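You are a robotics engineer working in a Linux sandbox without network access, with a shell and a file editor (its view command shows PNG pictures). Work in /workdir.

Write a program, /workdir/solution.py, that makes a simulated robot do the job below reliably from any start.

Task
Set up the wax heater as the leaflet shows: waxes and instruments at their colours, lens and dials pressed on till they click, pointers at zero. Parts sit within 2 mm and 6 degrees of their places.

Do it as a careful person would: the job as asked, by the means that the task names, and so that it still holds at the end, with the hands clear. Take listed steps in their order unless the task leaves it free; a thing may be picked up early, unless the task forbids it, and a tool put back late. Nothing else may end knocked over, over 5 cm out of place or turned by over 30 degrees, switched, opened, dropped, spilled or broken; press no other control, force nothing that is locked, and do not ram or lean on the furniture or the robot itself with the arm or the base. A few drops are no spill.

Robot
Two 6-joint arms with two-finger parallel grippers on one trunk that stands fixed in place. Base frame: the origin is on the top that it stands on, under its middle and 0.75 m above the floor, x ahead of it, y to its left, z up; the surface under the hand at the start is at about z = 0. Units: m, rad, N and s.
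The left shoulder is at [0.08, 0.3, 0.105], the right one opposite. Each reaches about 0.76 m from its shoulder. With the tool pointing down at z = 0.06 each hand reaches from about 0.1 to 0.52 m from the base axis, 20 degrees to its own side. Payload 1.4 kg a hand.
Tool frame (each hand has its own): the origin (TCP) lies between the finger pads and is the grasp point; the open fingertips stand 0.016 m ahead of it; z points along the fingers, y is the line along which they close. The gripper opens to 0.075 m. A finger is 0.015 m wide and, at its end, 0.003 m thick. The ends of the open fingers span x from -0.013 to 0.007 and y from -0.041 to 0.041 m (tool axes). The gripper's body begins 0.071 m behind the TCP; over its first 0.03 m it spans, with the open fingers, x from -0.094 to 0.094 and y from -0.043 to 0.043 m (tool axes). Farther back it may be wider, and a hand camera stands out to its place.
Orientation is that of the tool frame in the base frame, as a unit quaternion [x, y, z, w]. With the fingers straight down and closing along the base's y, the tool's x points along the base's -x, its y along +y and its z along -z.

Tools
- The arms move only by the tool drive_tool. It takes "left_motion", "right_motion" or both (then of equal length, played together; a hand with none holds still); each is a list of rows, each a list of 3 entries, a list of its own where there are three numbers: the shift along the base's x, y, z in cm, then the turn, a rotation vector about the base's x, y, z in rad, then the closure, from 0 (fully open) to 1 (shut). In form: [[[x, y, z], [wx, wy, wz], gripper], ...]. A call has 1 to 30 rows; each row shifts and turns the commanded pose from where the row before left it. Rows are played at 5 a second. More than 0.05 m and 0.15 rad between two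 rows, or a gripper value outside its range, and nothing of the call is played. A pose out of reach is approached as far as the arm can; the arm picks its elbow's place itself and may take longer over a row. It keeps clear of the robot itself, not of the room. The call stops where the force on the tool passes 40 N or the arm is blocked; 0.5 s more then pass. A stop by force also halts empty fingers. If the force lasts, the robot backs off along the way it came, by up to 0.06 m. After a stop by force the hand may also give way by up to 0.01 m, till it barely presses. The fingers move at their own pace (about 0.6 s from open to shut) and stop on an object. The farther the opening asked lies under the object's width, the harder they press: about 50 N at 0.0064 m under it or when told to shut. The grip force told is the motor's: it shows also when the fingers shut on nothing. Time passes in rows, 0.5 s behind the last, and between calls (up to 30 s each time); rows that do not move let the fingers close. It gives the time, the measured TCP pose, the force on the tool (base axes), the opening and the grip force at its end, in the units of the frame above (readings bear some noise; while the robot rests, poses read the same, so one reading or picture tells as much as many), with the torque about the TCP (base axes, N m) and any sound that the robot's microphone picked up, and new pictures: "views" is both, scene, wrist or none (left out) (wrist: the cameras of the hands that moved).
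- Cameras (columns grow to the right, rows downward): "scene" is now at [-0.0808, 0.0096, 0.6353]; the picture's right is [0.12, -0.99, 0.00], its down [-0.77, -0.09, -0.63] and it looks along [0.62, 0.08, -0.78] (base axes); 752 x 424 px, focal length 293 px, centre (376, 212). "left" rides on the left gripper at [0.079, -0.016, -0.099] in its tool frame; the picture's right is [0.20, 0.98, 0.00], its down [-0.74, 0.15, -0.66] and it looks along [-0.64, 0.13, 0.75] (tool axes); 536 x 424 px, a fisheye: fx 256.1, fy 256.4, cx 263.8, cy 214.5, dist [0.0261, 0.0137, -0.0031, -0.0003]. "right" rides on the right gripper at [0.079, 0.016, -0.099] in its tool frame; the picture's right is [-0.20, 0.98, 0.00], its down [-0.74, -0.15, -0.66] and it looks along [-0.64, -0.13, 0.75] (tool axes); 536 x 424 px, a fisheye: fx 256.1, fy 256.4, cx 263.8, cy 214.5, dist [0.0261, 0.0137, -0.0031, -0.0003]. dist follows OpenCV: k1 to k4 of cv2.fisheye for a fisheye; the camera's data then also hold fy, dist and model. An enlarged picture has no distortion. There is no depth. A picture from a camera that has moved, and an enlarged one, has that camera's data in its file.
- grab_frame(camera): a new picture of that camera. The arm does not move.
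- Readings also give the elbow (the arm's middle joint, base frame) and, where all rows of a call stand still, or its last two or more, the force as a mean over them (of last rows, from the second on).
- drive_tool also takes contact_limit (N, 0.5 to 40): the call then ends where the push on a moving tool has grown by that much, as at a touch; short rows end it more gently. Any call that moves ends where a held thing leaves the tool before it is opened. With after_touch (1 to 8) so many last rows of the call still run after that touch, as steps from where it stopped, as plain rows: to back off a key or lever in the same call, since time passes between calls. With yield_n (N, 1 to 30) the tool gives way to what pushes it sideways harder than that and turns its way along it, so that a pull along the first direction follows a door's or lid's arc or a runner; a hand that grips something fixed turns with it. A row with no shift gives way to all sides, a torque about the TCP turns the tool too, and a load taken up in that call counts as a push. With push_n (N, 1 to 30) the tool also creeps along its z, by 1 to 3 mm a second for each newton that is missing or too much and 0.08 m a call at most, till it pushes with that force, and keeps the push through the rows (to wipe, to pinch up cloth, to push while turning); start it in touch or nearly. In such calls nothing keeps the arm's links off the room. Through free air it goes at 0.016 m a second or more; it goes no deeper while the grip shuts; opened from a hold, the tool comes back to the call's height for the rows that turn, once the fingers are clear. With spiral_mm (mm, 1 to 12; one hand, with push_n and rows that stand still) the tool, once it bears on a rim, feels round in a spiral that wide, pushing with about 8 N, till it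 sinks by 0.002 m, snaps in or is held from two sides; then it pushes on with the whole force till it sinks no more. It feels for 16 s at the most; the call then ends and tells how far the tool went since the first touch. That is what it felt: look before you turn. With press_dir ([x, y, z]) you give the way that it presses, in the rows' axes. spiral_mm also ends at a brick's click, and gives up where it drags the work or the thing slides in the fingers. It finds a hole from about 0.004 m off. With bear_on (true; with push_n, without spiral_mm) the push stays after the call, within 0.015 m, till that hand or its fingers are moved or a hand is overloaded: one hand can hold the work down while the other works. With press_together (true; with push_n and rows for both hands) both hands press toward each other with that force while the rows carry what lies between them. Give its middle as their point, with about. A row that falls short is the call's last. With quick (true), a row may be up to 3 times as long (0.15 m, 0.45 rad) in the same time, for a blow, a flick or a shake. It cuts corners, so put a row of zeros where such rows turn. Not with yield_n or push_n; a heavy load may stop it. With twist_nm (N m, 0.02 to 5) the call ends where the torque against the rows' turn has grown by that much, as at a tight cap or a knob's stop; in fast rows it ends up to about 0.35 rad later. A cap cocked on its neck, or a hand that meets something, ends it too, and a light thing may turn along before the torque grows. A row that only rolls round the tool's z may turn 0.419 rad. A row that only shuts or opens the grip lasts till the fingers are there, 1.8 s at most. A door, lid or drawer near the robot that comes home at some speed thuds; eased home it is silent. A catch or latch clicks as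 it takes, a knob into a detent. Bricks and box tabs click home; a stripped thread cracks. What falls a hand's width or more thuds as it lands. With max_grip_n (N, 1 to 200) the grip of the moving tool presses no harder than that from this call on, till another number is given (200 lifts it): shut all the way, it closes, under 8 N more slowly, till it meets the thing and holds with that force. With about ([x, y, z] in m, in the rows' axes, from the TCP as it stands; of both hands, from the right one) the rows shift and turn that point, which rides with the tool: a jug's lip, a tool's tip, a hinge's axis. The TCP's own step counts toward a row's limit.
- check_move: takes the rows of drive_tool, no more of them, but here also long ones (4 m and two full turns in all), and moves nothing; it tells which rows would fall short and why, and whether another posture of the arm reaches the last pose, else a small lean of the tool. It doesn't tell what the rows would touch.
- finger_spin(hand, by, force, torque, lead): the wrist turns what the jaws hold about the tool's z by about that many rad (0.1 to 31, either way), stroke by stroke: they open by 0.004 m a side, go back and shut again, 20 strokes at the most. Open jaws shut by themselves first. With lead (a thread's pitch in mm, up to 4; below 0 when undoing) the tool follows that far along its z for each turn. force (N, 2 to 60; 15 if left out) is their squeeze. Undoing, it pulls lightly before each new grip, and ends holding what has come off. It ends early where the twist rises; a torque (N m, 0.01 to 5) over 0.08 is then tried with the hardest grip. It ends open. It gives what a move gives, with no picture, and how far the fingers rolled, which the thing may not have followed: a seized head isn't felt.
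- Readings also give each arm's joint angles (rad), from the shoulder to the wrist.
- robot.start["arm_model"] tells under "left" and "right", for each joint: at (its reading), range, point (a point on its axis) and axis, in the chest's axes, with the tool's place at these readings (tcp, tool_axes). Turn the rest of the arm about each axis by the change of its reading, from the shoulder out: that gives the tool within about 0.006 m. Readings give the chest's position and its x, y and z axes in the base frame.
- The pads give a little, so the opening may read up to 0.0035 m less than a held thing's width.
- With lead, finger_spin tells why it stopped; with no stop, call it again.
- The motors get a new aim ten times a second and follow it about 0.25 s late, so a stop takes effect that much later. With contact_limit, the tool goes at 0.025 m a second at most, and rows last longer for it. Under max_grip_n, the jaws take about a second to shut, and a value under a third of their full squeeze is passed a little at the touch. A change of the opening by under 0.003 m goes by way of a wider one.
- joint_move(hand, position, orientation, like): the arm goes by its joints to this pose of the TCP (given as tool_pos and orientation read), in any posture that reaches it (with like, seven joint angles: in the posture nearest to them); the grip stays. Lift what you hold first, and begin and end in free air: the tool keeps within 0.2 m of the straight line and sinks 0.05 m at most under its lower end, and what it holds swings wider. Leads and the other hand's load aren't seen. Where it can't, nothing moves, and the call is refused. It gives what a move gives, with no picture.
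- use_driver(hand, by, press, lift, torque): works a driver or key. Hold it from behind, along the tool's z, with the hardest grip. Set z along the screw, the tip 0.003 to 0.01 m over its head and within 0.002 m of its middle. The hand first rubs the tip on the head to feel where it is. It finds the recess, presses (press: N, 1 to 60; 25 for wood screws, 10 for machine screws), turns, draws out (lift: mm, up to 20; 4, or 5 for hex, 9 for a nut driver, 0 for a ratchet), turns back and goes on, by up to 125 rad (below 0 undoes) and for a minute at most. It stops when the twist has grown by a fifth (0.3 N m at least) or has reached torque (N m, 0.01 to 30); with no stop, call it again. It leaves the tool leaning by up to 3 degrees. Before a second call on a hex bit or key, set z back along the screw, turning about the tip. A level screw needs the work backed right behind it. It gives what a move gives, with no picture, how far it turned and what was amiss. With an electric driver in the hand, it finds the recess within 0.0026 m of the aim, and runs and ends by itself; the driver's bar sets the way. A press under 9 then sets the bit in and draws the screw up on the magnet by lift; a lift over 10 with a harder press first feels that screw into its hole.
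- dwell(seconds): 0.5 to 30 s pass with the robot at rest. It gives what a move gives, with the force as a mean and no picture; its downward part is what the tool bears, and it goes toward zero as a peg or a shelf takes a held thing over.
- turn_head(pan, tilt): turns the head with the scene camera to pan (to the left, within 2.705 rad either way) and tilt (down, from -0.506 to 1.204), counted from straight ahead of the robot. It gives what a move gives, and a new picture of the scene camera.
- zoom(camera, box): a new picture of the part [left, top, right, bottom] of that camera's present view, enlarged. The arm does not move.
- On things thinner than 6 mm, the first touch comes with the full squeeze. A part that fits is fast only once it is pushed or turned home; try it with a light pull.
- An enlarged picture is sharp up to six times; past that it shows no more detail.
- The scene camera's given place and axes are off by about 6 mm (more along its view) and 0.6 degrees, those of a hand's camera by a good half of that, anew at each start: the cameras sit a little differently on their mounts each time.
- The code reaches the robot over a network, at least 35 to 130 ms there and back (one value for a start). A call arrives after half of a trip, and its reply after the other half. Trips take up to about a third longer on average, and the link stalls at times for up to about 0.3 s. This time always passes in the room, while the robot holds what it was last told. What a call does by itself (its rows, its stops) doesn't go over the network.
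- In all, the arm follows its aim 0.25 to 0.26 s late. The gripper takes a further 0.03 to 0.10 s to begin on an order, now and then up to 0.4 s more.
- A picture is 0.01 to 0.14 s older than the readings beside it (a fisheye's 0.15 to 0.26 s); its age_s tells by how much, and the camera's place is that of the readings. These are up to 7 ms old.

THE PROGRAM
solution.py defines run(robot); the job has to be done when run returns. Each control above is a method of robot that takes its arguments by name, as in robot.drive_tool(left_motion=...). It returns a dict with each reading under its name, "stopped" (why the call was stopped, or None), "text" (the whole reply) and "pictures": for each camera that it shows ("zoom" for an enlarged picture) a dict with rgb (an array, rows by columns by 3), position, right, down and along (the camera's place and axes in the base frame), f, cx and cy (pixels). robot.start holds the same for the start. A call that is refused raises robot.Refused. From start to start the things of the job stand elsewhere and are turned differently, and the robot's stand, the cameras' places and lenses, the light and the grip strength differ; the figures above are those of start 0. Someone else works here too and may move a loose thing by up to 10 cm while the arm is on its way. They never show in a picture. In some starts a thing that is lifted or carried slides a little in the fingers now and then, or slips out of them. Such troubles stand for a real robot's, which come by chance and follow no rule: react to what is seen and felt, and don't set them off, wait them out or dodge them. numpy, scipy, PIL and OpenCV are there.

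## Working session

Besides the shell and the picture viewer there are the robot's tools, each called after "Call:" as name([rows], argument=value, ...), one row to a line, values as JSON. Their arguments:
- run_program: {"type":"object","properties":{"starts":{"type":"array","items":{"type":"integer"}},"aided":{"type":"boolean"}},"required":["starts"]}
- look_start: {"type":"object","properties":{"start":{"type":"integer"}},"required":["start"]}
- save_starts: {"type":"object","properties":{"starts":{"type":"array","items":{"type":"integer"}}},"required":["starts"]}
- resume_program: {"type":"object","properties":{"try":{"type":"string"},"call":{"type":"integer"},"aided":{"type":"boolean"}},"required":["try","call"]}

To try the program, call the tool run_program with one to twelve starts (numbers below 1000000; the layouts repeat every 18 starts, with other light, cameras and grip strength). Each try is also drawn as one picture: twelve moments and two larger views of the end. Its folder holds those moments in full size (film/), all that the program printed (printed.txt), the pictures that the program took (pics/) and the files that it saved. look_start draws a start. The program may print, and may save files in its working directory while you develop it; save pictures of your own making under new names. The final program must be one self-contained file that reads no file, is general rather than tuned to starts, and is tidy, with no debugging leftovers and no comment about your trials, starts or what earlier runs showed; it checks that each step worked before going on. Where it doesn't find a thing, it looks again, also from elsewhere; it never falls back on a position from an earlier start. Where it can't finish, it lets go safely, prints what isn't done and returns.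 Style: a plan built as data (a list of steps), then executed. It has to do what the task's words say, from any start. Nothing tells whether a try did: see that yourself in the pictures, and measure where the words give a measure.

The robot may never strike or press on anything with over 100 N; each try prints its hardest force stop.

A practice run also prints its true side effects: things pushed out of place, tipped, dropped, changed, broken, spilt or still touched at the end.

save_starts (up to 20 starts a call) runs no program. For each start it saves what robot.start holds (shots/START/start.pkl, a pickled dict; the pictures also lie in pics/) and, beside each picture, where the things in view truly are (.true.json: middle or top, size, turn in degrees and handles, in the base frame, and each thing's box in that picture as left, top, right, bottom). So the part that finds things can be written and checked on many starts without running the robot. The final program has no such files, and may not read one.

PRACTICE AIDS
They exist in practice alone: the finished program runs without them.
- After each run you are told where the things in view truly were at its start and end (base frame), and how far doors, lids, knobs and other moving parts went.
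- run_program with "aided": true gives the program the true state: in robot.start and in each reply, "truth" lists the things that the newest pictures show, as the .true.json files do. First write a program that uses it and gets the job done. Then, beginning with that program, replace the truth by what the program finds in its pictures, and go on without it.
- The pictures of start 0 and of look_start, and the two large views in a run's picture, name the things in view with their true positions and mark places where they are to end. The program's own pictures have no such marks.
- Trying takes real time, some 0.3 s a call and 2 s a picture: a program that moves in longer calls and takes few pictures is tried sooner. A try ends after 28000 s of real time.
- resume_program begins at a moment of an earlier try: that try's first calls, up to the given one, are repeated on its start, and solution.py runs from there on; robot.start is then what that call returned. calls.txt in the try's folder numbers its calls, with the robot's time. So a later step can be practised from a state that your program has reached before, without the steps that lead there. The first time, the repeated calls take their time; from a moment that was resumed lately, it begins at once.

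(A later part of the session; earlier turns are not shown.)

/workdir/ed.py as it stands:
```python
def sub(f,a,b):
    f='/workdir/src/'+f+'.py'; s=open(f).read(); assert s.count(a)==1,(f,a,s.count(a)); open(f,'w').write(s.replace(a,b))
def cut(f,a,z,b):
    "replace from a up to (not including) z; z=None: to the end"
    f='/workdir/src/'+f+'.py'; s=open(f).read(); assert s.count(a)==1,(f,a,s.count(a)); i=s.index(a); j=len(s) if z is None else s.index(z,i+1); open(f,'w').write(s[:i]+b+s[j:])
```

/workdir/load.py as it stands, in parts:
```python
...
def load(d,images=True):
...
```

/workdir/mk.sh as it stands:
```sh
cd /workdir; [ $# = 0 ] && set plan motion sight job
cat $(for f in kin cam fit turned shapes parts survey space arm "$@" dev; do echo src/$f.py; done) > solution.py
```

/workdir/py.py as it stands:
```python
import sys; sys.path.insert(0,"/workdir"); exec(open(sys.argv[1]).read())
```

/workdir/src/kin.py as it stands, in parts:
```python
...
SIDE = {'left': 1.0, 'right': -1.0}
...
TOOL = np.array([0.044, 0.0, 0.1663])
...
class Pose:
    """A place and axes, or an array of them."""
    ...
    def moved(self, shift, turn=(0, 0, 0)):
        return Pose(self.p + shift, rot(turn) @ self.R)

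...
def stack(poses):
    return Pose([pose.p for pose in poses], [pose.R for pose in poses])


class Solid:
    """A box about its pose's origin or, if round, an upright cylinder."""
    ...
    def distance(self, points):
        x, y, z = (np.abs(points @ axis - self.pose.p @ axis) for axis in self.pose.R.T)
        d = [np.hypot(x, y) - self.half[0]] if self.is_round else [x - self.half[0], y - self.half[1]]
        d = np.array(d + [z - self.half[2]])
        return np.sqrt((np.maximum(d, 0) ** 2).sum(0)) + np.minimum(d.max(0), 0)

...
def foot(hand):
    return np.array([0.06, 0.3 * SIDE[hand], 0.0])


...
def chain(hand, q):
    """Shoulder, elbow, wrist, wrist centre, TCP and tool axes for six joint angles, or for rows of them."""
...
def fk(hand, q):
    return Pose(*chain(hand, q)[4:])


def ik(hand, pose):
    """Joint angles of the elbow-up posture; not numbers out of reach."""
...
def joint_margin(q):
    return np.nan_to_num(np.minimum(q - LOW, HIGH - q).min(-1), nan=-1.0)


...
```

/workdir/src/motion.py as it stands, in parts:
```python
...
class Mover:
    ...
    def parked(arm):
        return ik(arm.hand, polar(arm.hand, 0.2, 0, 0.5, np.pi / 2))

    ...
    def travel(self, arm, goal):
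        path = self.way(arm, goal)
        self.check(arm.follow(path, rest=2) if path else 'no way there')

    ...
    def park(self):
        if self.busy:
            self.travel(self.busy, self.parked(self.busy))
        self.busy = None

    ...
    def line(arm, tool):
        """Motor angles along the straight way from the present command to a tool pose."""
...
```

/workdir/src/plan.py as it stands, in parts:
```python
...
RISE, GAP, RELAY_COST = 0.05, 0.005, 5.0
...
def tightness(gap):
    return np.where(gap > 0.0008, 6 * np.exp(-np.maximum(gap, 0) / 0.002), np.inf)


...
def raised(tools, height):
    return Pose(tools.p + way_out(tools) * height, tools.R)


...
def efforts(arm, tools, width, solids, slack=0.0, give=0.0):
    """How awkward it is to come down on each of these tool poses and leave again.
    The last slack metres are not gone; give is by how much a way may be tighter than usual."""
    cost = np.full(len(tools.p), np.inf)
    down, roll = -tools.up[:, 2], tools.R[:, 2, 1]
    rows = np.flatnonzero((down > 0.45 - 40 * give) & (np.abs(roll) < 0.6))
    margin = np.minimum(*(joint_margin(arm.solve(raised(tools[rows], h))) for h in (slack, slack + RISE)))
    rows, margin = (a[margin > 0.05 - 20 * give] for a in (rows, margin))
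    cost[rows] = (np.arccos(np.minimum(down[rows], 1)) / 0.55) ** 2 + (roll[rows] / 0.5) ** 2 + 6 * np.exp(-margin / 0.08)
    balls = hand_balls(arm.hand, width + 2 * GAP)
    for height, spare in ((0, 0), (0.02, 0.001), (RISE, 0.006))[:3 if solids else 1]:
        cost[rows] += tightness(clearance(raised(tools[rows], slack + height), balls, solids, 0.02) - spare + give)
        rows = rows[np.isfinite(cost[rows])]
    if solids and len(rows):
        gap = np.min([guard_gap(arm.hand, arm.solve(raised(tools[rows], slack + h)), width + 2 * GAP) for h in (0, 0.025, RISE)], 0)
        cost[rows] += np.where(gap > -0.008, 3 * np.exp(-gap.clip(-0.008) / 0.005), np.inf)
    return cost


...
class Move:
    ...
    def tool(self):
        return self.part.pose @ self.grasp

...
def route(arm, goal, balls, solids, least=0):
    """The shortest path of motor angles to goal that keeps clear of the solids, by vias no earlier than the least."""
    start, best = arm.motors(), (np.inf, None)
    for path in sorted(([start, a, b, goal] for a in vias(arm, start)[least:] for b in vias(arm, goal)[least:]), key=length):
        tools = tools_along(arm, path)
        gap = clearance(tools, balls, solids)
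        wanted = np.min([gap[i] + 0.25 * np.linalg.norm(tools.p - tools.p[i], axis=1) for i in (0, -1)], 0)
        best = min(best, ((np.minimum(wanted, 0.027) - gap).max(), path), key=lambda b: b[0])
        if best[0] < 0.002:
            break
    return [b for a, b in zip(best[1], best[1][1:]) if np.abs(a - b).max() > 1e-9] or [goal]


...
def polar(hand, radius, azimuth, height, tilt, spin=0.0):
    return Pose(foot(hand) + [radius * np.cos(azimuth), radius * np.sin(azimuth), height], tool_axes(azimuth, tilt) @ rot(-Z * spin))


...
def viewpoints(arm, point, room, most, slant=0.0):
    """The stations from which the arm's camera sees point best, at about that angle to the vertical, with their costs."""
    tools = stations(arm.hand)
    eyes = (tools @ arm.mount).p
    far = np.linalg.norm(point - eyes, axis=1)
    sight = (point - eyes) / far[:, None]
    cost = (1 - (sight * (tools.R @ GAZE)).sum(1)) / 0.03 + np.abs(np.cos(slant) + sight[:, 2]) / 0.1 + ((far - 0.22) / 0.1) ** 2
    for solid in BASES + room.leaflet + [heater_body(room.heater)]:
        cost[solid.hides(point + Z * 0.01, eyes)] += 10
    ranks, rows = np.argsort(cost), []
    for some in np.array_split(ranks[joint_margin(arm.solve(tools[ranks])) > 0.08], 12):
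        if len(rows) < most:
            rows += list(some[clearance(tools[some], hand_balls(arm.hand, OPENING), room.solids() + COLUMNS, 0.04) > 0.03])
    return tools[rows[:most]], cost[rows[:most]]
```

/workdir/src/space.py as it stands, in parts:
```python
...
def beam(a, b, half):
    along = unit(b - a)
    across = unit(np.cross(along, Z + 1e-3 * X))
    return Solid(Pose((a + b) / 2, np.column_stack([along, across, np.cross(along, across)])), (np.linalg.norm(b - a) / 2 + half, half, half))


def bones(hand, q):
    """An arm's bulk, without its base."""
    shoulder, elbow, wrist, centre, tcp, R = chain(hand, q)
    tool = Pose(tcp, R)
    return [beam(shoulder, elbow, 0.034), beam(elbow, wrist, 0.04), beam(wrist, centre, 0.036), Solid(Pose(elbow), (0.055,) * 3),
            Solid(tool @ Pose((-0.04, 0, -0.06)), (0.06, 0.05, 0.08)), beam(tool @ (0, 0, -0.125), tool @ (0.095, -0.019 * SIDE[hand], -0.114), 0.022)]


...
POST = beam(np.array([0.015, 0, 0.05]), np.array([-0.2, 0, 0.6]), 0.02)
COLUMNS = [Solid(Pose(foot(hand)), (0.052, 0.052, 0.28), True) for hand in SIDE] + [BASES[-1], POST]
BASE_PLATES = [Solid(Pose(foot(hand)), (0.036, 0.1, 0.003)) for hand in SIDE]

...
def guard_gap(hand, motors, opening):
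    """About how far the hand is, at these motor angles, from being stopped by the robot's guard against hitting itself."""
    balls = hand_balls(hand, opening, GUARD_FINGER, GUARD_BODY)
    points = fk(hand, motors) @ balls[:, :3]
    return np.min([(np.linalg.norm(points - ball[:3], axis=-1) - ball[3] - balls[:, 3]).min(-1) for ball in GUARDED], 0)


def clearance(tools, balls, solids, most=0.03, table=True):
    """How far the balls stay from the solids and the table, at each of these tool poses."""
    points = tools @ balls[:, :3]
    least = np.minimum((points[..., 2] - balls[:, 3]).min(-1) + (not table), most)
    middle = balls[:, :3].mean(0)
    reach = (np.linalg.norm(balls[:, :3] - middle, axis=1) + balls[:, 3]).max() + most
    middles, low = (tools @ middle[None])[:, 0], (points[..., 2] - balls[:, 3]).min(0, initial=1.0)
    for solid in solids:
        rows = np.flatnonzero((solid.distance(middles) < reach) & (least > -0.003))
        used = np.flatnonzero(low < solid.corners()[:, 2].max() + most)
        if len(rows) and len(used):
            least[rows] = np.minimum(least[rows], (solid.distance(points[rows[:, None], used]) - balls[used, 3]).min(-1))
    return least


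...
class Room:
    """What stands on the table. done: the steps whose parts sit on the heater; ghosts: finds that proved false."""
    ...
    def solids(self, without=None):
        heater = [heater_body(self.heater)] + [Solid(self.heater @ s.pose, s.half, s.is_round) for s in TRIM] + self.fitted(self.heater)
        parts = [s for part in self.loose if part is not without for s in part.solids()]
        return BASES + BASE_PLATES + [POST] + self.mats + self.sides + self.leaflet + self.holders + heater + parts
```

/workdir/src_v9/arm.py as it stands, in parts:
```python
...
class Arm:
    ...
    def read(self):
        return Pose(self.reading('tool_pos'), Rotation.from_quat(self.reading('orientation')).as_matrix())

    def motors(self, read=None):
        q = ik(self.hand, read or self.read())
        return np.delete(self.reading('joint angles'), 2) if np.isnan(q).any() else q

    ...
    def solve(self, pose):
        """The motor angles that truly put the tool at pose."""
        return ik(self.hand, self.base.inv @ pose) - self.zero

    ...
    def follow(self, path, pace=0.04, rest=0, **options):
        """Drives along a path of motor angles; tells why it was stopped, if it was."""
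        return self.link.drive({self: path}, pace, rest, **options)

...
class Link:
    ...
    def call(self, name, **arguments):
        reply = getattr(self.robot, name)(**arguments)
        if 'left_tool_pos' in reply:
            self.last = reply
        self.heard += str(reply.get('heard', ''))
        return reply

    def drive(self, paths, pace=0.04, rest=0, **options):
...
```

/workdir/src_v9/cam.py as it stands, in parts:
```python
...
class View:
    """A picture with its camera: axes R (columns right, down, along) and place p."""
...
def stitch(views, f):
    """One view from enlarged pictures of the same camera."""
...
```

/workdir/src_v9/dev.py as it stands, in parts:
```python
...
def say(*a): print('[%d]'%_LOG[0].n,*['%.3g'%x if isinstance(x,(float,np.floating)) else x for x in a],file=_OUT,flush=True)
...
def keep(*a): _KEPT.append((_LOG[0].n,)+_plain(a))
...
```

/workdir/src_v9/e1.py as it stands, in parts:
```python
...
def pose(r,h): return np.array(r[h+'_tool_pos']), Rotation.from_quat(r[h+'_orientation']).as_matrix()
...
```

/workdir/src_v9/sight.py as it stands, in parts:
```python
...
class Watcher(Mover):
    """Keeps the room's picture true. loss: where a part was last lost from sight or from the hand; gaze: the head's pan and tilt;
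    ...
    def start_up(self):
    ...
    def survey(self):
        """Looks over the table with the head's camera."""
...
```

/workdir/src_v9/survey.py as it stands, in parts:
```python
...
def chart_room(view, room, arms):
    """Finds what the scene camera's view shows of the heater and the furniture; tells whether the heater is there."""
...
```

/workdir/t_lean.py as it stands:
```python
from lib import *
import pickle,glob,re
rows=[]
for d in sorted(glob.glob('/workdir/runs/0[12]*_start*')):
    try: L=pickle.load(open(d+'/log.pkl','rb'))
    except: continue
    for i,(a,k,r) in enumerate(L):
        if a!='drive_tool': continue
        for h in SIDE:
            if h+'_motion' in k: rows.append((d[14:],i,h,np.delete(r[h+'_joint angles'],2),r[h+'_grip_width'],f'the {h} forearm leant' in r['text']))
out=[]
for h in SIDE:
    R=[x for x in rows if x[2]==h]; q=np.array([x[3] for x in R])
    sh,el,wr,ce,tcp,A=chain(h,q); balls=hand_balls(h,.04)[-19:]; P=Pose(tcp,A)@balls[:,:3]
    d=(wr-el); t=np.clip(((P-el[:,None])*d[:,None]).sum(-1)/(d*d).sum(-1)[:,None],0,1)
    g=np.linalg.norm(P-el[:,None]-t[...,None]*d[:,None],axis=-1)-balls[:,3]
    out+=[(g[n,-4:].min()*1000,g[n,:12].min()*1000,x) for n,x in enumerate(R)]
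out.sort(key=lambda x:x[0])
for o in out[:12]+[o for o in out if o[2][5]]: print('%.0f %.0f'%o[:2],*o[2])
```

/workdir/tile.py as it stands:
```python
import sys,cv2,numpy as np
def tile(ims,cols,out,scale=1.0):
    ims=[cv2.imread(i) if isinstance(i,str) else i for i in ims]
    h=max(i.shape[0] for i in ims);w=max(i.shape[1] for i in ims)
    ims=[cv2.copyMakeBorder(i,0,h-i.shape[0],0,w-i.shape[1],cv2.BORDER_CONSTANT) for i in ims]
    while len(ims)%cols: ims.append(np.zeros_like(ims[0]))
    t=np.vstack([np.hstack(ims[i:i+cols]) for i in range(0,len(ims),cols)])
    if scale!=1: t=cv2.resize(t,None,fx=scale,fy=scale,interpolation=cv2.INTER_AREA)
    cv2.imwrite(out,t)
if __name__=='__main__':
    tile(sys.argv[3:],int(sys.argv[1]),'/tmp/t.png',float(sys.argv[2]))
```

```bash
cd /workdir; cat > src/e11.py <<'E'
def run(robot):
    job=Watcher(robot); L=job.link
    L.drive({a:[ik(a.hand,polar(a.hand,.3,0,.25,.6)),job.parked(a)] for a in job.arms},rest=2)
    job.survey(); say('sides',[s.pose.p[1]-np.sign(s.pose.p[1])*.5 for s in job.room.sides])
    a=job.arms[1]
    for az in (-.88,-1.1,-1.4,-1.7,1.545):
      for z in (.14,.22):
        a.follow([ik('right',polar('right',.3,0 if az>0 and z<.2 else az,.22,.3)),ik('right',polar('right',.36,az,z,.2))],rest=1)
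        for r in np.arange(.38,.6,.015):
            tilt=max(0.2,(r-.38)*3.2)
            q=ik('right',polar('right',r,az,z,tilt))
            if joint_margin(q)<0: say('limit'); break
            s=a.follow([q],pace=.008,rest=1); t=[k for k in L.last if 'leant' in k]
            c=chain('right',a.motors())
            if s or t:
                say(az,z,r,'wrist',c[2]*1000,'centre',c[3]*1000,'tcp',c[4]*1000,s,t); 
                if 'out of reach' not in str(s) or t: L.call('turn_head',pan=az*.7,tilt=.7)
                break
        else: say(az,z,'free to',c[2]*1000,c[4]*1000)
        a.follow([ik('right',polar('right',.33,az,.22,.3))])
E
sh mk.sh plan motion sight e11
```

```text
(no output)
```

Call:
run_program(starts=[9])

```text
start 9: the program ran to its end; ended at 84 s after 51 calls; force stops 1, the hardest at 40 N; side effects: none; picture: runs/028_start9/film.png
truly, at the start (base frame, m): wax heater middle [0.357, -0.131, 0.028], turned -90.0 degrees; steel wax pot middle [0.411, 0.279, 0.024], turned -14.0 degrees; red wax plug middle [0.524, 0.158, 0.013], turned 75.0 degrees; clear pot lid middle [0.27, 0.122, 0.02], turned -164.0 degrees; steel wax pot middle [0.232, 0.327, 0.019], turned 158.0 degrees; pink wax plug middle [0.24, -0.041, 0.013], turned 56.0 degrees; clear pot lid middle [0.218, -0.113, 0.012], turned 74.0 degrees; steel wax pot middle [0.434, 0.134, 0.027], turned 14.0 degrees; blue wax plug middle [0.474, -0.088, 0.013], turned -159.0 degrees; clear pot lid middle [0.123, 0.162, 0.012], turned 148.0 degrees; steel wax pot middle [0.22, 0.25, 0.024], turned 96.0 degrees; green wax plug middle [0.52, 0.253, 0.013], turned 93.0 degrees; clear pot lid middle [0.206, -0.193, 0.012], turned 161.0 degrees; instrument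 stand middle [0.424, -0.582, 0.021], turned -155.0 degrees; orange waxing instrument middle [0.458, -0.445, 0.062], turned -91.0 degrees; purple waxing instrument middle [0.456, -0.515, 0.062], turned -91.0 degrees
truly, at the end (base frame, m): wax heater middle [0.357, -0.131, 0.028], turned -90.0 degrees; steel wax pot middle [0.411, 0.279, 0.024], turned -14.0 degrees; red wax plug middle [0.524, 0.158, 0.013], turned 75.0 degrees; clear pot lid middle [0.27, 0.122, 0.02], turned -164.0 degrees; steel wax pot middle [0.232, 0.327, 0.019], turned 158.0 degrees; pink wax plug middle [0.24, -0.041, 0.013], turned 56.0 degrees; clear pot lid middle [0.218, -0.113, 0.012], turned 74.0 degrees; steel wax pot middle [0.434, 0.134, 0.027], turned 14.0 degrees; blue wax plug middle [0.474, -0.088, 0.013], turned -159.0 degrees; clear pot lid middle [0.123, 0.162, 0.012], turned 148.0 degrees; steel wax pot middle [0.22, 0.25, 0.024], turned 96.0 degrees; green wax plug middle [0.52, 0.253, 0.013], turned 93.0 degrees; clear pot lid middle [0.206, -0.193, 0.012], turned 161.0 degrees; instrument stand middle [0.424, -0.582, 0.021], turned -155.0 degrees; left wax heater board middle [0.36, 0.14, 0.004], turned -90.0 degrees
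```

```bash
cd /workdir; cut -c1-260 runs/028_start9/out.txt; cat runs/028_start9/printed.txt
```

```text
[8] survey [ 357.3 -130.3    0. ] inst:0.98(458,-444,1.0) inst:0.97(460,-374,1.0) inst:0.96(456,-515,1.0) dial:0.94(331,-342,1.0) dial:0.92(271,-497,1.0) stan:0.76(428,-587,1.0) plug:0.90(523,158,0.0) plug:0.86(519,252,0.0) pot:0.84(216,247,0.9) plug:0.80(473,
[8] sides [0.47613260478397634, -0.7428685189021009]
[17] -0.88 0.14 0.485 wrist [ 343.  -639.7  389.2] centre [ 351.9 -650.5  316.6] tcp [ 347.4 -639.1  145. ] None ['the right forearm leant on something, up to 16 N']
[20] limit
[23] -1.1 0.14 0.38 wrist [ 227.6 -630.9  387.6] centre [ 233.7 -642.8  314.8] tcp [ 228.  -630.8  143.3] None ['the right forearm leant on something, up to 6 N']
[26] limit
[29] -1.4 0.14 0.38 wrist [ 117.4 -638.2  420.9] centre [ 118.7 -645.8  347.3] tcp [ 114.4 -619.6  177.3] None ['the right forearm leant on something, up to 31 N']
[32] limit
[35] -1.7 0.14 0.38 wrist [  16.2 -638.1  422.4] centre [  15.2 -646.3  348.9] tcp [  18.9 -621.4  178.7] None ['the right forearm leant on something, up to 34 N']
[38] limit
[48] limit
[50] limit
[51] cpu 17 MB 214
```

```bash
cd /workdir; cat > src/e11.py <<'E'
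def run(robot):
    job=Watcher(robot); L=job.link
    L.drive({a:[ik(a.hand,polar(a.hand,.3,0,.25,.6)),job.parked(a)] for a in job.arms},rest=2)
    job.survey(); say('sides',[s.pose.p[1]-np.sign(s.pose.p[1])*.5 for s in job.room.sides], [ (s.pose.p*1000,s.half*1000) for s in job.room.leaflet])
    a=job.arms[1]; a.closure=1
    def tell(tag,s):
        c=chain('right',a.motors()); t=[k for k in L.last if 'leant' in k]
        say(tag,'q',a.motors()*100,'wrist',c[2]*1000,'tcp',c[4]*1000,s and s[:60],t); return t
    for z in (.1,.3):
        a.follow([ik('right',polar('right',.3,-.6,.25,.6)),ik('right',polar('right',.3,-1.57,z,.95))],rest=1)
        s=a.follow(job.line(a,a.tool().moved(-Y*.17)),pace=.01,contact_limit=5); tell('tip',s)
        a.follow([ik('right',polar('right',.28,-1.57,.2,.9))])
    a.follow([ik('right',polar('right',.3,0,.25,.6))])
    for reach in ((.5,1.3,1.2),(.87,.94,1.26),(.7,.7,1.4)):
        a.follow([np.array([1.2,*reach,1.57,0])-[0,.15,0,0,0,0]])
        for q0 in np.arange(1.3,1.9,.04):
            s=a.follow([np.array([q0,*reach,1.57,0])-[0,.15,0,0,0,0]],pace=.01,rest=1)
            if s or [k for k in L.last if 'leant' in k]: break
        tell('post',s)
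        if s: say(L.last['text'].split('out of reach')[-1][:160])
        a.follow([np.array([1.2,*reach,1.57,0])-[0,.15,0,0,0,0]])
E
sh mk.sh plan motion sight e11
```

```text
(no output)
```

Call:
run_program(starts=[9])

```text
start 9: the program ran to its end; ended at 111 s after 64 calls; force stops 0; side effects: none; picture: runs/029_start9/film.png
truly, at the start (base frame, m): wax heater middle [0.357, -0.131, 0.028], turned -90.0 degrees; steel wax pot middle [0.411, 0.279, 0.024], turned -14.0 degrees; red wax plug middle [0.524, 0.158, 0.013], turned 75.0 degrees; clear pot lid middle [0.27, 0.122, 0.02], turned -164.0 degrees; steel wax pot middle [0.232, 0.327, 0.019], turned 158.0 degrees; pink wax plug middle [0.24, -0.041, 0.013], turned 56.0 degrees; clear pot lid middle [0.218, -0.113, 0.012], turned 74.0 degrees; steel wax pot middle [0.434, 0.134, 0.027], turned 14.0 degrees; blue wax plug middle [0.474, -0.088, 0.013], turned -159.0 degrees; clear pot lid middle [0.123, 0.162, 0.012], turned 148.0 degrees; steel wax pot middle [0.22, 0.25, 0.024], turned 96.0 degrees; green wax plug middle [0.52, 0.253, 0.013], turned 93.0 degrees; clear pot lid middle [0.206, -0.193, 0.012], turned 161.0 degrees; instrument stand middle [0.424, -0.582, 0.021], turned -155.0 degrees; orange waxing instrument middle [0.458, -0.445, 0.062], turned -91.0 degrees; purple waxing instrument middle [0.456, -0.515, 0.062], turned -91.0 degrees
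truly, at the end (base frame, m): wax heater middle [0.357, -0.131, 0.028], turned -90.0 degrees; steel wax pot middle [0.411, 0.279, 0.024], turned -14.0 degrees; red wax plug middle [0.524, 0.158, 0.013], turned 75.0 degrees; clear pot lid middle [0.27, 0.122, 0.02], turned -164.0 degrees; steel wax pot middle [0.232, 0.327, 0.019], turned 158.0 degrees; pink wax plug middle [0.24, -0.041, 0.013], turned 56.0 degrees; clear pot lid middle [0.218, -0.113, 0.012], turned 74.0 degrees; steel wax pot middle [0.434, 0.134, 0.027], turned 14.0 degrees; blue wax plug middle [0.474, -0.088, 0.013], turned -159.0 degrees; clear pot lid middle [0.131, 0.092, 0.012], turned 147.0 degrees; steel wax pot middle [0.22, 0.25, 0.024], turned 96.0 degrees; green wax plug middle [0.52, 0.253, 0.013], turned 93.0 degrees; clear pot lid middle [0.206, -0.193, 0.012], turned 161.0 degrees; instrument stand middle [0.424, -0.582, 0.021], turned -155.0 degrees; orange waxing instrument middle [0.458, -0.445, 0.062], turned -91.0 degrees; purple waxing instrument middle [0.456, -0.515, 0.062], turned -91.0 degrees
```

```bash
cd /workdir; cut -c1-300 runs/029_start9/out.txt | tail -n +2; python3 tile.py 3 0.8 $(ls runs/029_start9/film/* | sed -n '3p;5p;7p;8p;10p;12p')
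```

```text
[8] sides [0.47612893517168875, -0.7428608214805323] [(array([ 577.6, -103.6,  139.9]), array([  8., 213., 155.])), (array([ 683.3, -100.7,   -0.1]), array([ 60., 210., 280.]))]
[10] tip q [-157.1    1.1  217.6    1.7  156.7   -0.5] wrist [  59.9 -557.5  276.3] tcp [  60.3 -725.1   98.6] stopped in row 15 (right hand): the force on the tool change []
[13] tip q [-156.6    1.   137.2   81.   157.5   -0. ] wrist [  61.2 -552.   474. ] tcp [  61.4 -721.9  298.4] stopped in row 15 (right hand): the force on the tool change []
[31] post q [181.8  33.8 130.1 119.6 157.1  -0.4] wrist [-27.2  45.3 397.1] tcp [-34.4  74.9 154.7] out of reach []
[31] , approached as far as the arm can: row 1 (row 1: the arm would meet the robot's body; short by 0.006 m and 0.017 rad)
right joints allow a turn about the tool'
[47] post q [178.   71.6  94.7 125.5 157.    0.4] wrist [-31.9 133.  341.6] tcp [-34.3 143.2  97.5] out of reach []
[47] , approached as far as the arm can: row 1 (row 1: the arm would meet the robot's body; short by 0.009 m and 0.017 rad)
right joints allow a turn about the tool'
[63] post q [180.   55.8  68.2 141.  156.9  -1.3] wrist [-24.4  62.3 465.3] tcp [-41.  135.  232.7] out of reach []
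[63] , approached as far as the arm can: row 2 (row 2: the arm would meet the robot's body; short by 0.006 m and 0.017 rad)
right joints allow a turn about the tool'
[64] cpu 16.4 MB 214
```

```bash
cd /workdir; cat > t_lean3.py <<'E'
exec(open('t_plan.py').read().split("if __name__")[0])
import glob
def chart(d):
    log=load(d,False); i=[n for n,l in enumerate(log) if l[0]=='turn_head'][0]; r=log[i][2]; tiles=[]
    for a,k,q in log[i+1:i+7]:
        p=dict(q['pictures']['zoom']); p['rgb']=cv2.imread(p['file'])[:,:,::-1].copy(); tiles.append(View(p))
    v=stitch(tiles,900); arms=[b for h in SIDE for b in bones(h,np.delete(r[h+'_joint angles'],2))]
    room=Room(); chart_room(v,room,arms); return room,log
for d in sorted(glob.glob('runs/019_*')+glob.glob('runs/024_*')):
    room,L=chart(d); W=[];O=[]
    for a,k,r in L:
        if a=='drive_tool':
            for h,o in (('left','right'),('right','left')):
                if h+'_motion' in k:
                    w=chain(h,np.delete(r[h+'_joint angles'],2))[2]; s,e=chain(o,np.delete(r[o+'_joint angles'],2))[:2]
                    W.append(w); t=np.clip((w-s)@(e-s)/.264**2,0,1); O.append(np.linalg.norm(w-s-t*(e-s)))
    W=np.array(W); i=room.leaflet[0].distance(W).argmin()
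    print(d[5:],int(d.split('start')[1])%18,'wall %.0f'%(room.sides[1].pose.p[1]*1000+500),'to wall %.0f leaflet %.0f'%(room.sides[1].distance(W).min()*1000,room.leaflet[0].distance(W).min()*1000),(W[i]*1000).round(),'z %.0f other %.0f post %.0f xmax %.0f'%(W[:,2].min()*1000,min(O)*1000,POST.distance(W).min()*1000,W[:,0].max()*1000),flush=True)
E
time python3 py.py t_lean3.py
```

```text
019_start68 14 wall -842 to wall 198 leaflet 156 [450.  11. 226.] z 205 other 254 post 132 xmax 508
019_start71 17 wall -444 to wall 142 leaflet 92 [522. 454. 243.] z 224 other 255 post 176 xmax 522
019_start72 0 wall -542 to wall 106 leaflet 169 [439. 340. 279.] z 240 other 273 post 224 xmax 492
019_start73 1 wall -741 to wall 188 leaflet 188 [453. 216. 277.] z 243 other 253 post 193 xmax 502
019_start74 2 wall -743 to wall 174 leaflet 129 [ 469. -249.  276.] z 217 other 253 post 146 xmax 517
019_start76 4 wall -595 to wall 261 leaflet 120 [520. 359. 279.] z 242 other 292 post 146 xmax 523
019_start77 5 wall -745 to wall 213 leaflet 135 [ 481. -253.  272.] z 227 other 185 post 138 xmax 484
019_start79 7 wall -844 to wall 276 leaflet 146 [ 487. -567.  235.] z 235 other 285 post 135 xmax 499
019_start82 10 wall -444 to wall 142 leaflet 134 [505. 446. 275.] z 219 other 202 post 146 xmax 505
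024_start101 11 wall -647 to wall 199 leaflet 147 [465. 198. 232.] z 230 other 263 post 180 xmax 560
024_start102 12 wall -743 to wall 236 leaflet 164 [449. -59. 282.] z 250 other 160 post 192 xmax 531
024_start103 13 wall -643 to wall 124 leaflet 141 [543. 314. 232.] z 230 other 301 post 212 xmax 544
024_start105 15 wall -542 to wall 84 leaflet 150 [466. -76. 293.] z 221 other 251 post 172 xmax 484
024_start106 16 wall -643 to wall 190 leaflet 171 [445. 177. 280.] z 262 other 293 post 163 xmax 496
024_start93 3 wall -595 to wall 157 leaflet 170 [437. 112. 272.] z 190 other 312 post 188 xmax 527
024_start96 6 wall -840 to wall 180 leaflet 138 [ 485. -517.  267.] z 240 other 188 post 130 xmax 496
024_start98 8 wall -840 to wall 237 leaflet 155 [ 458. -339.  276.] z 203 other 277 post 164 xmax 513
024_start99 9 wall -741 to wall 324 leaflet 113 [504. 160. 276.] z 219 other 252 post 169 xmax 504
real	0m27.915s
user	0m29.708s
sys	0m1.772s
```

```bash
cd /workdir; cat > src/e11.py <<'E'
def run(robot):
    job=Watcher(robot); L=job.link
    job.sweep=lambda k:None
    job.start_up(); job.park()
    wall=job.room.sides[1].pose.p[1]+.5; say('wall',wall*1000)
    a=job.arms[1]; a.closure=1; job.busy=a
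    def at(q): return [a.base@p for p in chain('right',q+a.zero)[:5]]
    for q1,q2 in ((.9,.7),(.75,1.1),(.5,1.0),(.45,1.5),(.2,1.1),(.15,1.6),(.0,1.9),(-.15,1.3),(-.3,1.7),(-.4,1.2),(-.55,1.6),(-.7,2.0),(.3,.7),(.5,1.65)):
        q=np.array([0,q1,q2,1.45,1.57+.7,0])
        if at(q)[4][1]<at(q)[2][1]: q[4]=1.57-.7
        if at(q)[4][2]<.19: q[3]=1.0
        if at(q)[4][2]<.17: say('low'); continue
        azs=[z for z in np.arange(0,-1.6,-.012) if at(q+[z,0,0,0,0,0])[2][1]-wall<.06+.1*np.sin(-z)]
        if len(azs)<5: continue
        job.travel(a,q+[azs[0]+.05,0,0,0,0,0]); last=None
        for z in azs[:60]:
            p=at(q+[z,0,0,0,0,0])
            if last is not None and last-p[2][1]<.003: continue
            last=p[2][1]
            s=a.follow([q+[z,0,0,0,0,0]],pace=.006,contact_limit=8); t=[k for k in L.last if 'leant' in k]
            if s or t: break
        p=at(a.motors()); say('q',a.motors()*100,'gap %.0f'%((p[2][1]-wall)*1000),'tcp gap %.0f'%((p[4][1]-wall)*1000),s and s[:60],t)
        keep('touch',a.motors()+a.zero,a.base,wall,s,t)
        a.follow([q+[azs[0]+.1,0,0,0,0,0]])
E
sh mk.sh plan motion sight e11
```

```text
(no output)
```

Call:
run_program(starts=[0,9])

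```text
start 0: the program ran to its end; ended at 149 s after 100 calls; force stops 0; side effects: none; picture: runs/030_start0/film.png
truly, at the start (base frame, m): wax heater middle [0.368, 0.068, 0.028], turned -92.0 degrees; steel wax pot middle [0.55, 0.464, 0.019], turned -121.0 degrees; red wax plug middle [0.139, 0.2, 0.013], turned -113.0 degrees; clear pot lid middle [0.538, 0.358, 0.012], turned 107.0 degrees; steel wax pot middle [0.291, 0.277, 0.027], turned -174.0 degrees; pink wax plug middle [0.45, 0.45, 0.021], turned -88.0 degrees; clear pot lid middle [0.352, 0.512, 0.012], turned 170.0 degrees; steel wax pot middle [0.452, 0.278, 0.027], turned 165.0 degrees; blue wax plug middle [0.284, 0.482, 0.017], turned 132.0 degrees; clear pot lid middle [0.157, 0.117, 0.012], turned 74.0 degrees; steel wax pot middle [0.205, 0.01, 0.019], turned 44.0 degrees; green wax plug middle [0.078, 0.464, 0.013], turned 28.0 degrees; clear pot lid middle [0.34, 0.365, 0.02], turned -93.0 degrees; instrument stand middle [0.495, -0.398, 0.015], turned -129.0 degrees; orange waxing instrument middle [0.455, -0.21, 0.062], turned -90.0 degrees; purple waxing instrument middle [0.455, -0.28, 0.062], turned -90.0 degrees
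truly, at the end (base frame, m): wax heater middle [0.368, 0.068, 0.028], turned -92.0 degrees; steel wax pot middle [0.55, 0.464, 0.019], turned -121.0 degrees; red wax plug middle [0.139, 0.2, 0.013], turned -113.0 degrees; clear pot lid middle [0.538, 0.358, 0.012], turned 107.0 degrees; steel wax pot middle [0.291, 0.277, 0.027], turned -174.0 degrees; pink wax plug middle [0.45, 0.45, 0.021], turned -88.0 degrees; clear pot lid middle [0.352, 0.512, 0.012], turned 170.0 degrees; steel wax pot middle [0.452, 0.278, 0.027], turned 165.0 degrees; blue wax plug middle [0.284, 0.482, 0.017], turned 132.0 degrees; clear pot lid middle [0.157, 0.117, 0.012], turned 74.0 degrees; steel wax pot middle [0.205, 0.01, 0.019], turned 44.0 degrees; green wax plug middle [0.078, 0.464, 0.013], turned 28.0 degrees; clear pot lid middle [0.34, 0.365, 0.02], turned -93.0 degrees; instrument stand middle [0.495, -0.398, 0.015], turned -129.0 degrees; orange waxing instrument middle [0.455, -0.21, 0.062], turned -90.0 degrees; purple waxing instrument middle [0.455, -0.28, 0.062], turned -90.0 degrees

start 9: the program ran to its end; ended at 108 s after 60 calls; force stops 0; side effects: none; picture: runs/030_start9/film.png
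truly, at the start (base frame, m): wax heater middle [0.357, -0.131, 0.028], turned -90.0 degrees; steel wax pot middle [0.411, 0.279, 0.024], turned -14.0 degrees; red wax plug middle [0.524, 0.158, 0.013], turned 75.0 degrees; clear pot lid middle [0.27, 0.122, 0.02], turned -164.0 degrees; steel wax pot middle [0.232, 0.327, 0.019], turned 158.0 degrees; pink wax plug middle [0.24, -0.041, 0.013], turned 56.0 degrees; clear pot lid middle [0.218, -0.113, 0.012], turned 74.0 degrees; steel wax pot middle [0.434, 0.134, 0.027], turned 14.0 degrees; blue wax plug middle [0.474, -0.088, 0.013], turned -159.0 degrees; clear pot lid middle [0.123, 0.162, 0.012], turned 148.0 degrees; steel wax pot middle [0.22, 0.25, 0.024], turned 96.0 degrees; green wax plug middle [0.52, 0.253, 0.013], turned 93.0 degrees; clear pot lid middle [0.206, -0.193, 0.012], turned 161.0 degrees; instrument stand middle [0.424, -0.582, 0.021], turned -155.0 degrees; orange waxing instrument middle [0.458, -0.445, 0.062], turned -91.0 degrees; purple waxing instrument middle [0.456, -0.515, 0.062], turned -91.0 degrees
truly, at the end (base frame, m): wax heater middle [0.357, -0.131, 0.028], turned -90.0 degrees; steel wax pot middle [0.411, 0.279, 0.024], turned -14.0 degrees; red wax plug middle [0.524, 0.158, 0.013], turned 75.0 degrees; clear pot lid middle [0.27, 0.122, 0.02], turned -164.0 degrees; steel wax pot middle [0.232, 0.327, 0.019], turned 158.0 degrees; pink wax plug middle [0.24, -0.041, 0.013], turned 56.0 degrees; clear pot lid middle [0.218, -0.113, 0.012], turned 74.0 degrees; steel wax pot middle [0.434, 0.134, 0.027], turned 14.0 degrees; blue wax plug middle [0.474, -0.088, 0.013], turned -159.0 degrees; clear pot lid middle [0.123, 0.162, 0.012], turned 148.0 degrees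; steel wax pot middle [0.22, 0.25, 0.024], turned 96.0 degrees; green wax plug middle [0.52, 0.253, 0.013], turned 93.0 degrees; clear pot lid middle [0.206, -0.193, 0.012], turned 161.0 degrees; instrument stand middle [0.424, -0.582, 0.021], turned -155.0 degrees; orange waxing instrument middle [0.458, -0.445, 0.062], turned -91.0 degrees; purple waxing instrument middle [0.456, -0.515, 0.062], turned -91.0 degrees
```

```bash
cd /workdir; for s in 0 9; do grep -A30 "wall" runs/030_start$s/out.txt | cut -c1-200; done
```

```text
[36] wall -544
[36] low
[36] low
[46] q [-46.8  49.1 101.2 144.6  87.4   0.5] gap 71 tcp gap 169 None ['the right forearm leant on something, up to 4 N']
[47] low
[58] q [-57.4  19.7 110.3 145.1  87.3  -0.1] gap 84 tcp gap 157 None ['the right forearm leant on something, up to 5 N']
[70] q [-55.   14.6 161.  100.   86.9   0.1] gap 81 tcp gap 157 None ['the right forearm leant on something, up to 6 N']
[71] low
[79] q [-83.5 -15.2 130.3 145.2  86.9  -0.4] gap 107 tcp gap 134 None ['the right forearm leant on something, up to 4 N']
[91] q [-93.9 -31.2 170.6 145.5  87.3   0.2] gap 103 tcp gap 159 None ['the right forearm leant on something, up to 9 N']
[99] q [-59.5  29.   71.3 144.7  87.1  -0. ] gap 91 tcp gap 129 None ['the right forearm leant on something, up to 6 N']
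[100] low
[100] cpu 17.5 MB 215
[36] wall -743
[36] low
[36] low
[45] q [-104.    49.7  100.1  145.3   87.3    0.1] gap 108 tcp gap 166 None ['the right forearm leant on something, up to 5 N']
[46] low
[50] q [-147.3   19.8  110.6  144.2   86.9    0.1] gap 150 tcp gap 124 None []
[59] q [-152.    14.4  160.6   99.7   87.     0.3] gap 133 tcp gap 102 None []
[60] low
[60] low
[60] cpu 19.4 MB 215
```

```bash
cd /workdir
grep -n "clearance(" src/{space,arm,plan,motion,sight,job}.py | cut -c1-220; cat > /tmp/p.py <<'E'
from ed import *
sub('space','''def clearance(tools, balls, solids, most=0.03, table=True):
    """How far the balls stay from the solids and the table, at each of these tool poses."""
    points = tools @ balls[:, :3]
    least = np.minimum((points[..., 2] - balls[:, 3]).min(-1) + (not table), most)
''','''def wrist_gap(hand, tools, solids):
    """How far the motor that stands out from the wrist stays from the solids, with some room to spare."""
    centres = tools.p - tools.R @ TOOL
    axes = np.cross(tools.up, np.cross(Z, centres - foot(hand)))
    motors = centres + 0.062 * axes / np.linalg.norm(axes, axis=-1, keepdims=True)
    return np.min([solid.distance(motors) for solid in solids + [WAITING[hand]]], 0) - 0.055


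def clearance(tools, balls, solids, most=0.03, table=True):
    """How far the balls stay from the solids and the table, at each of these tool poses."""
    points = tools @ balls[:, :3]
    least = np.minimum((points[..., 2] - balls[:, 3]).min(-1) + (not table), most)
''')
sub('space','''BASE_PLATES = ''','''WAITING = {hand: beam(np.array([0.08, -0.3 * side, 0.105]), np.array([-0.083, -0.3 * side, 0.313]), 0.038) for hand, side in SIDE.items()}
BASE_PLATES = ''')
sub('plan','''        gap = np.min([guard_gap(arm.hand, arm.solve(raised(tools[rows], slack + h)), width + 2 * GAP) for h in (0, 0.025, RISE)], 0)
        cost[rows] += np.where(gap > -0.008, 3 * np.exp(-gap.clip(-0.008) / 0.005), np.inf)
''','''        ways = [raised(tools[rows], slack + h) for h in (0, 0.025, RISE)]
        gap = np.min([guard_gap(arm.hand, arm.solve(way), width + 2 * GAP) for way in ways], 0)
        cost[rows] += np.where(gap > -0.008, 3 * np.exp(-gap.clip(-0.008) / 0.005), np.inf)
        cost[rows] += tightness(np.min([wrist_gap(arm.hand, way, solids) for way in ways], 0) + 4 * give)
''')
sub('plan','''        gap = clearance(tools, balls, solids)
''','''        gap = np.minimum(clearance(tools, balls, solids), wrist_gap(arm.hand, tools, solids))
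''')
sub('plan','''    ranks, rows = np.argsort(cost), []
    for some in np.array_split(ranks[joint_margin(arm.solve(tools[ranks])) > 0.08], 12):
''','''    ranks, rows = np.argsort(cost), []
    is_open = (joint_margin(arm.solve(tools)) > 0.08) & (wrist_gap(arm.hand, tools, room.solids()) > 0.02)
    for some in np.array_split(ranks[is_open[ranks]], 12):
''')
E
PYTHONPATH=. python3 /tmp/p.py
cat > /tmp/t.py <<'E'
exec(open('t_lean.py').read().split("out=[]")[0])
wall=Solid(Pose(Y*(-.743-.5)),(2,.5,1))
for x in rows:
    if x[5]: print(x[:2],wrist_gap(x[2],stack([fk(x[2],x[3])]),[wall])*1000)
E
python3 py.py /tmp/t.py; (time python3 py.py t_plan.py $(cd runs; ls -d 019_*)) > /tmp/a.txt 2>&1 & python3 py.py t_plan.py $(cd runs; ls -d 024_*) > /tmp/b.txt 2>&1; wait; cat /tmp/a.txt /tmp/b.txt
```

```text
src/space.py:48:def clearance(tools, balls, solids, most=0.03, table=True):
src/plan.py:81:        cost[rows] += tightness(clearance(raised(tools[rows], slack + height), balls, solids, 0.02) - spare + give)
src/plan.py:262:        gap = clearance(tools, balls, solids)
src/plan.py:296:            rows += list(some[clearance(tools[some], hand_balls(arm.hand, OPENING), room.solids() + COLUMNS, 0.04) > 0.03])
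src/motion.py:66:        return clearance(tools, hand_balls(arm.hand, 0.05), COLUMNS, 0.055, False).min() < 0.055
src/job.py:89:        room_left = {gap: min(clearance(ways, hand_balls(arm.hand, move.span + 2 * gap), room.solids(part)).min(),
src/job.py:282:        if clearance(stack([arm.tool()]), hand_balls(arm.hand, 0.04), self.room.solids())[0] < 0.025:
('015_start9', 668) [-8.8359]
('015_start9', 669) [-9.8775]
('015_start9', 671) [-5.2729]
('015_start9', 673) [-9.3691]
('015_start9', 674) [-8.9835]
('015_start9', 678) [-8.8587]
('015_start9', 679) [493.3838]
('024_start102', 93) [-26.0024]
('024_start102', 94) [-26.0024]
('024_start102', 96) [-26.0024]
('024_start102', 97) [-0.8472]
('028_start9', 17) [-9.0384]
('028_start9', 23) [-9.0712]
('028_start9', 25) [44.1434]
('028_start9', 28) [-12.5148]
('028_start9', 29) [-18.3706]
('028_start9', 31) [12.8719]
('028_start9', 34) [-13.364]
('028_start9', 35) [-19.6422]
('028_start9', 37) [10.2923]
019_start68 33s plug l9(40,50); plug l8(1,0) r3(10,10); lid l11(30,19) r2(0,0); lens r29(27,30) r12(50,40); stan r9(24,19) r2(0,0)
019_start71 19s missing pot; inst l10(40,40); inst l16(42,40 skew14)
019_start72 10s missing plug; inst r10(40,40); inst r7(30,29)
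019_start73 14s pot l7(0,0) r2(0,0); pot l7(0,0) r2(0,0); plug l7(31,29); plug l9(9,10) r3(0,0); lid l9(0,0) r2(0,0); missing lens
019_start74 28s pot l7(0,0) r2(0,0); plug r12(52,40); plug r15(20,20) r8(50,40); lid l8(29,30); lid l9(10,10) r2(0,0)
019_start76 10s pot l14(0,0) r8(50,40); missing pot
019_start77 41s pot l7(0,0) r2(0,0); plug l9(41,50); plug l12(41,40) r8(50,40); lid l8(0,0) r2(0,0); lid l9(16,10) r2(0,0); stan r22(40,49) r11(50,30) r2(10,10)
019_start79 16s pot l10(38,30) r2(0,0); plug l8(11,10) r2(0,0); plug r12(40,50); plug l10(31,19) r2(0,0); lid l9(0,0) r2(0,0); stan r20(31,19 skew42) r1(0,0)
019_start82 29s plug l13(30,40) l8(50,40); lid l13(40,40); missing lid; dial r10(0,0) l3(10,10); stan r7(6,0) l1(10,10); inst l10(40,40); inst l19(41,40 skew14)

real	6m25.911s
user	6m18.401s
sys	0m5.467s
024_start101 13s plug l14(18,50) l9(39,50); plug l13(50,39) r3(10,10); plug l7(30,30); lid l6(29,30); missing dial; stan r6(9,10)
024_start102 11s pot l8(9,10) r2(0,0); plug l7(20,20); plug l9(21,19) r2(0,0); lid l7(29,30); lid l9(0,0) r2(0,0)
024_start103 36s pot l9(12,30) r2(0,0); plug l9(40,50); plug l14(9,10) r8(50,40); lid l16(50,39) r2(10,10); dial r11(27,0 skew14)
024_start105 17s plug l9(41,50); lens r7(20,19); stan r7(15,19); inst r10(40,40); inst r10(39,40); inst r9(29,29)
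024_start106 10s pot l9(13,30) r2(0,0); plug l7(30,29); missing lid
024_start93 13s missing pot; missing pot; plug l9(31,60); plug l10(40,50); missing lid; dial r7(25,0); stan r9(2,0) r4(19,19)
024_start96 15s pot l7(1,0) r2(0,0); pot l9(24,30) r2(0,0); plug r12(52,40); lid l11(20,19) r2(10,10)
024_start98 9s pot r6(29,29); pot l9(28,19) r2(0,0); plug l11(29,19) r2(0,0); missing dial
024_start99 12s pot l7(0,0) r2(0,0); plug l12(41,40) r8(50,40); missing lens
```

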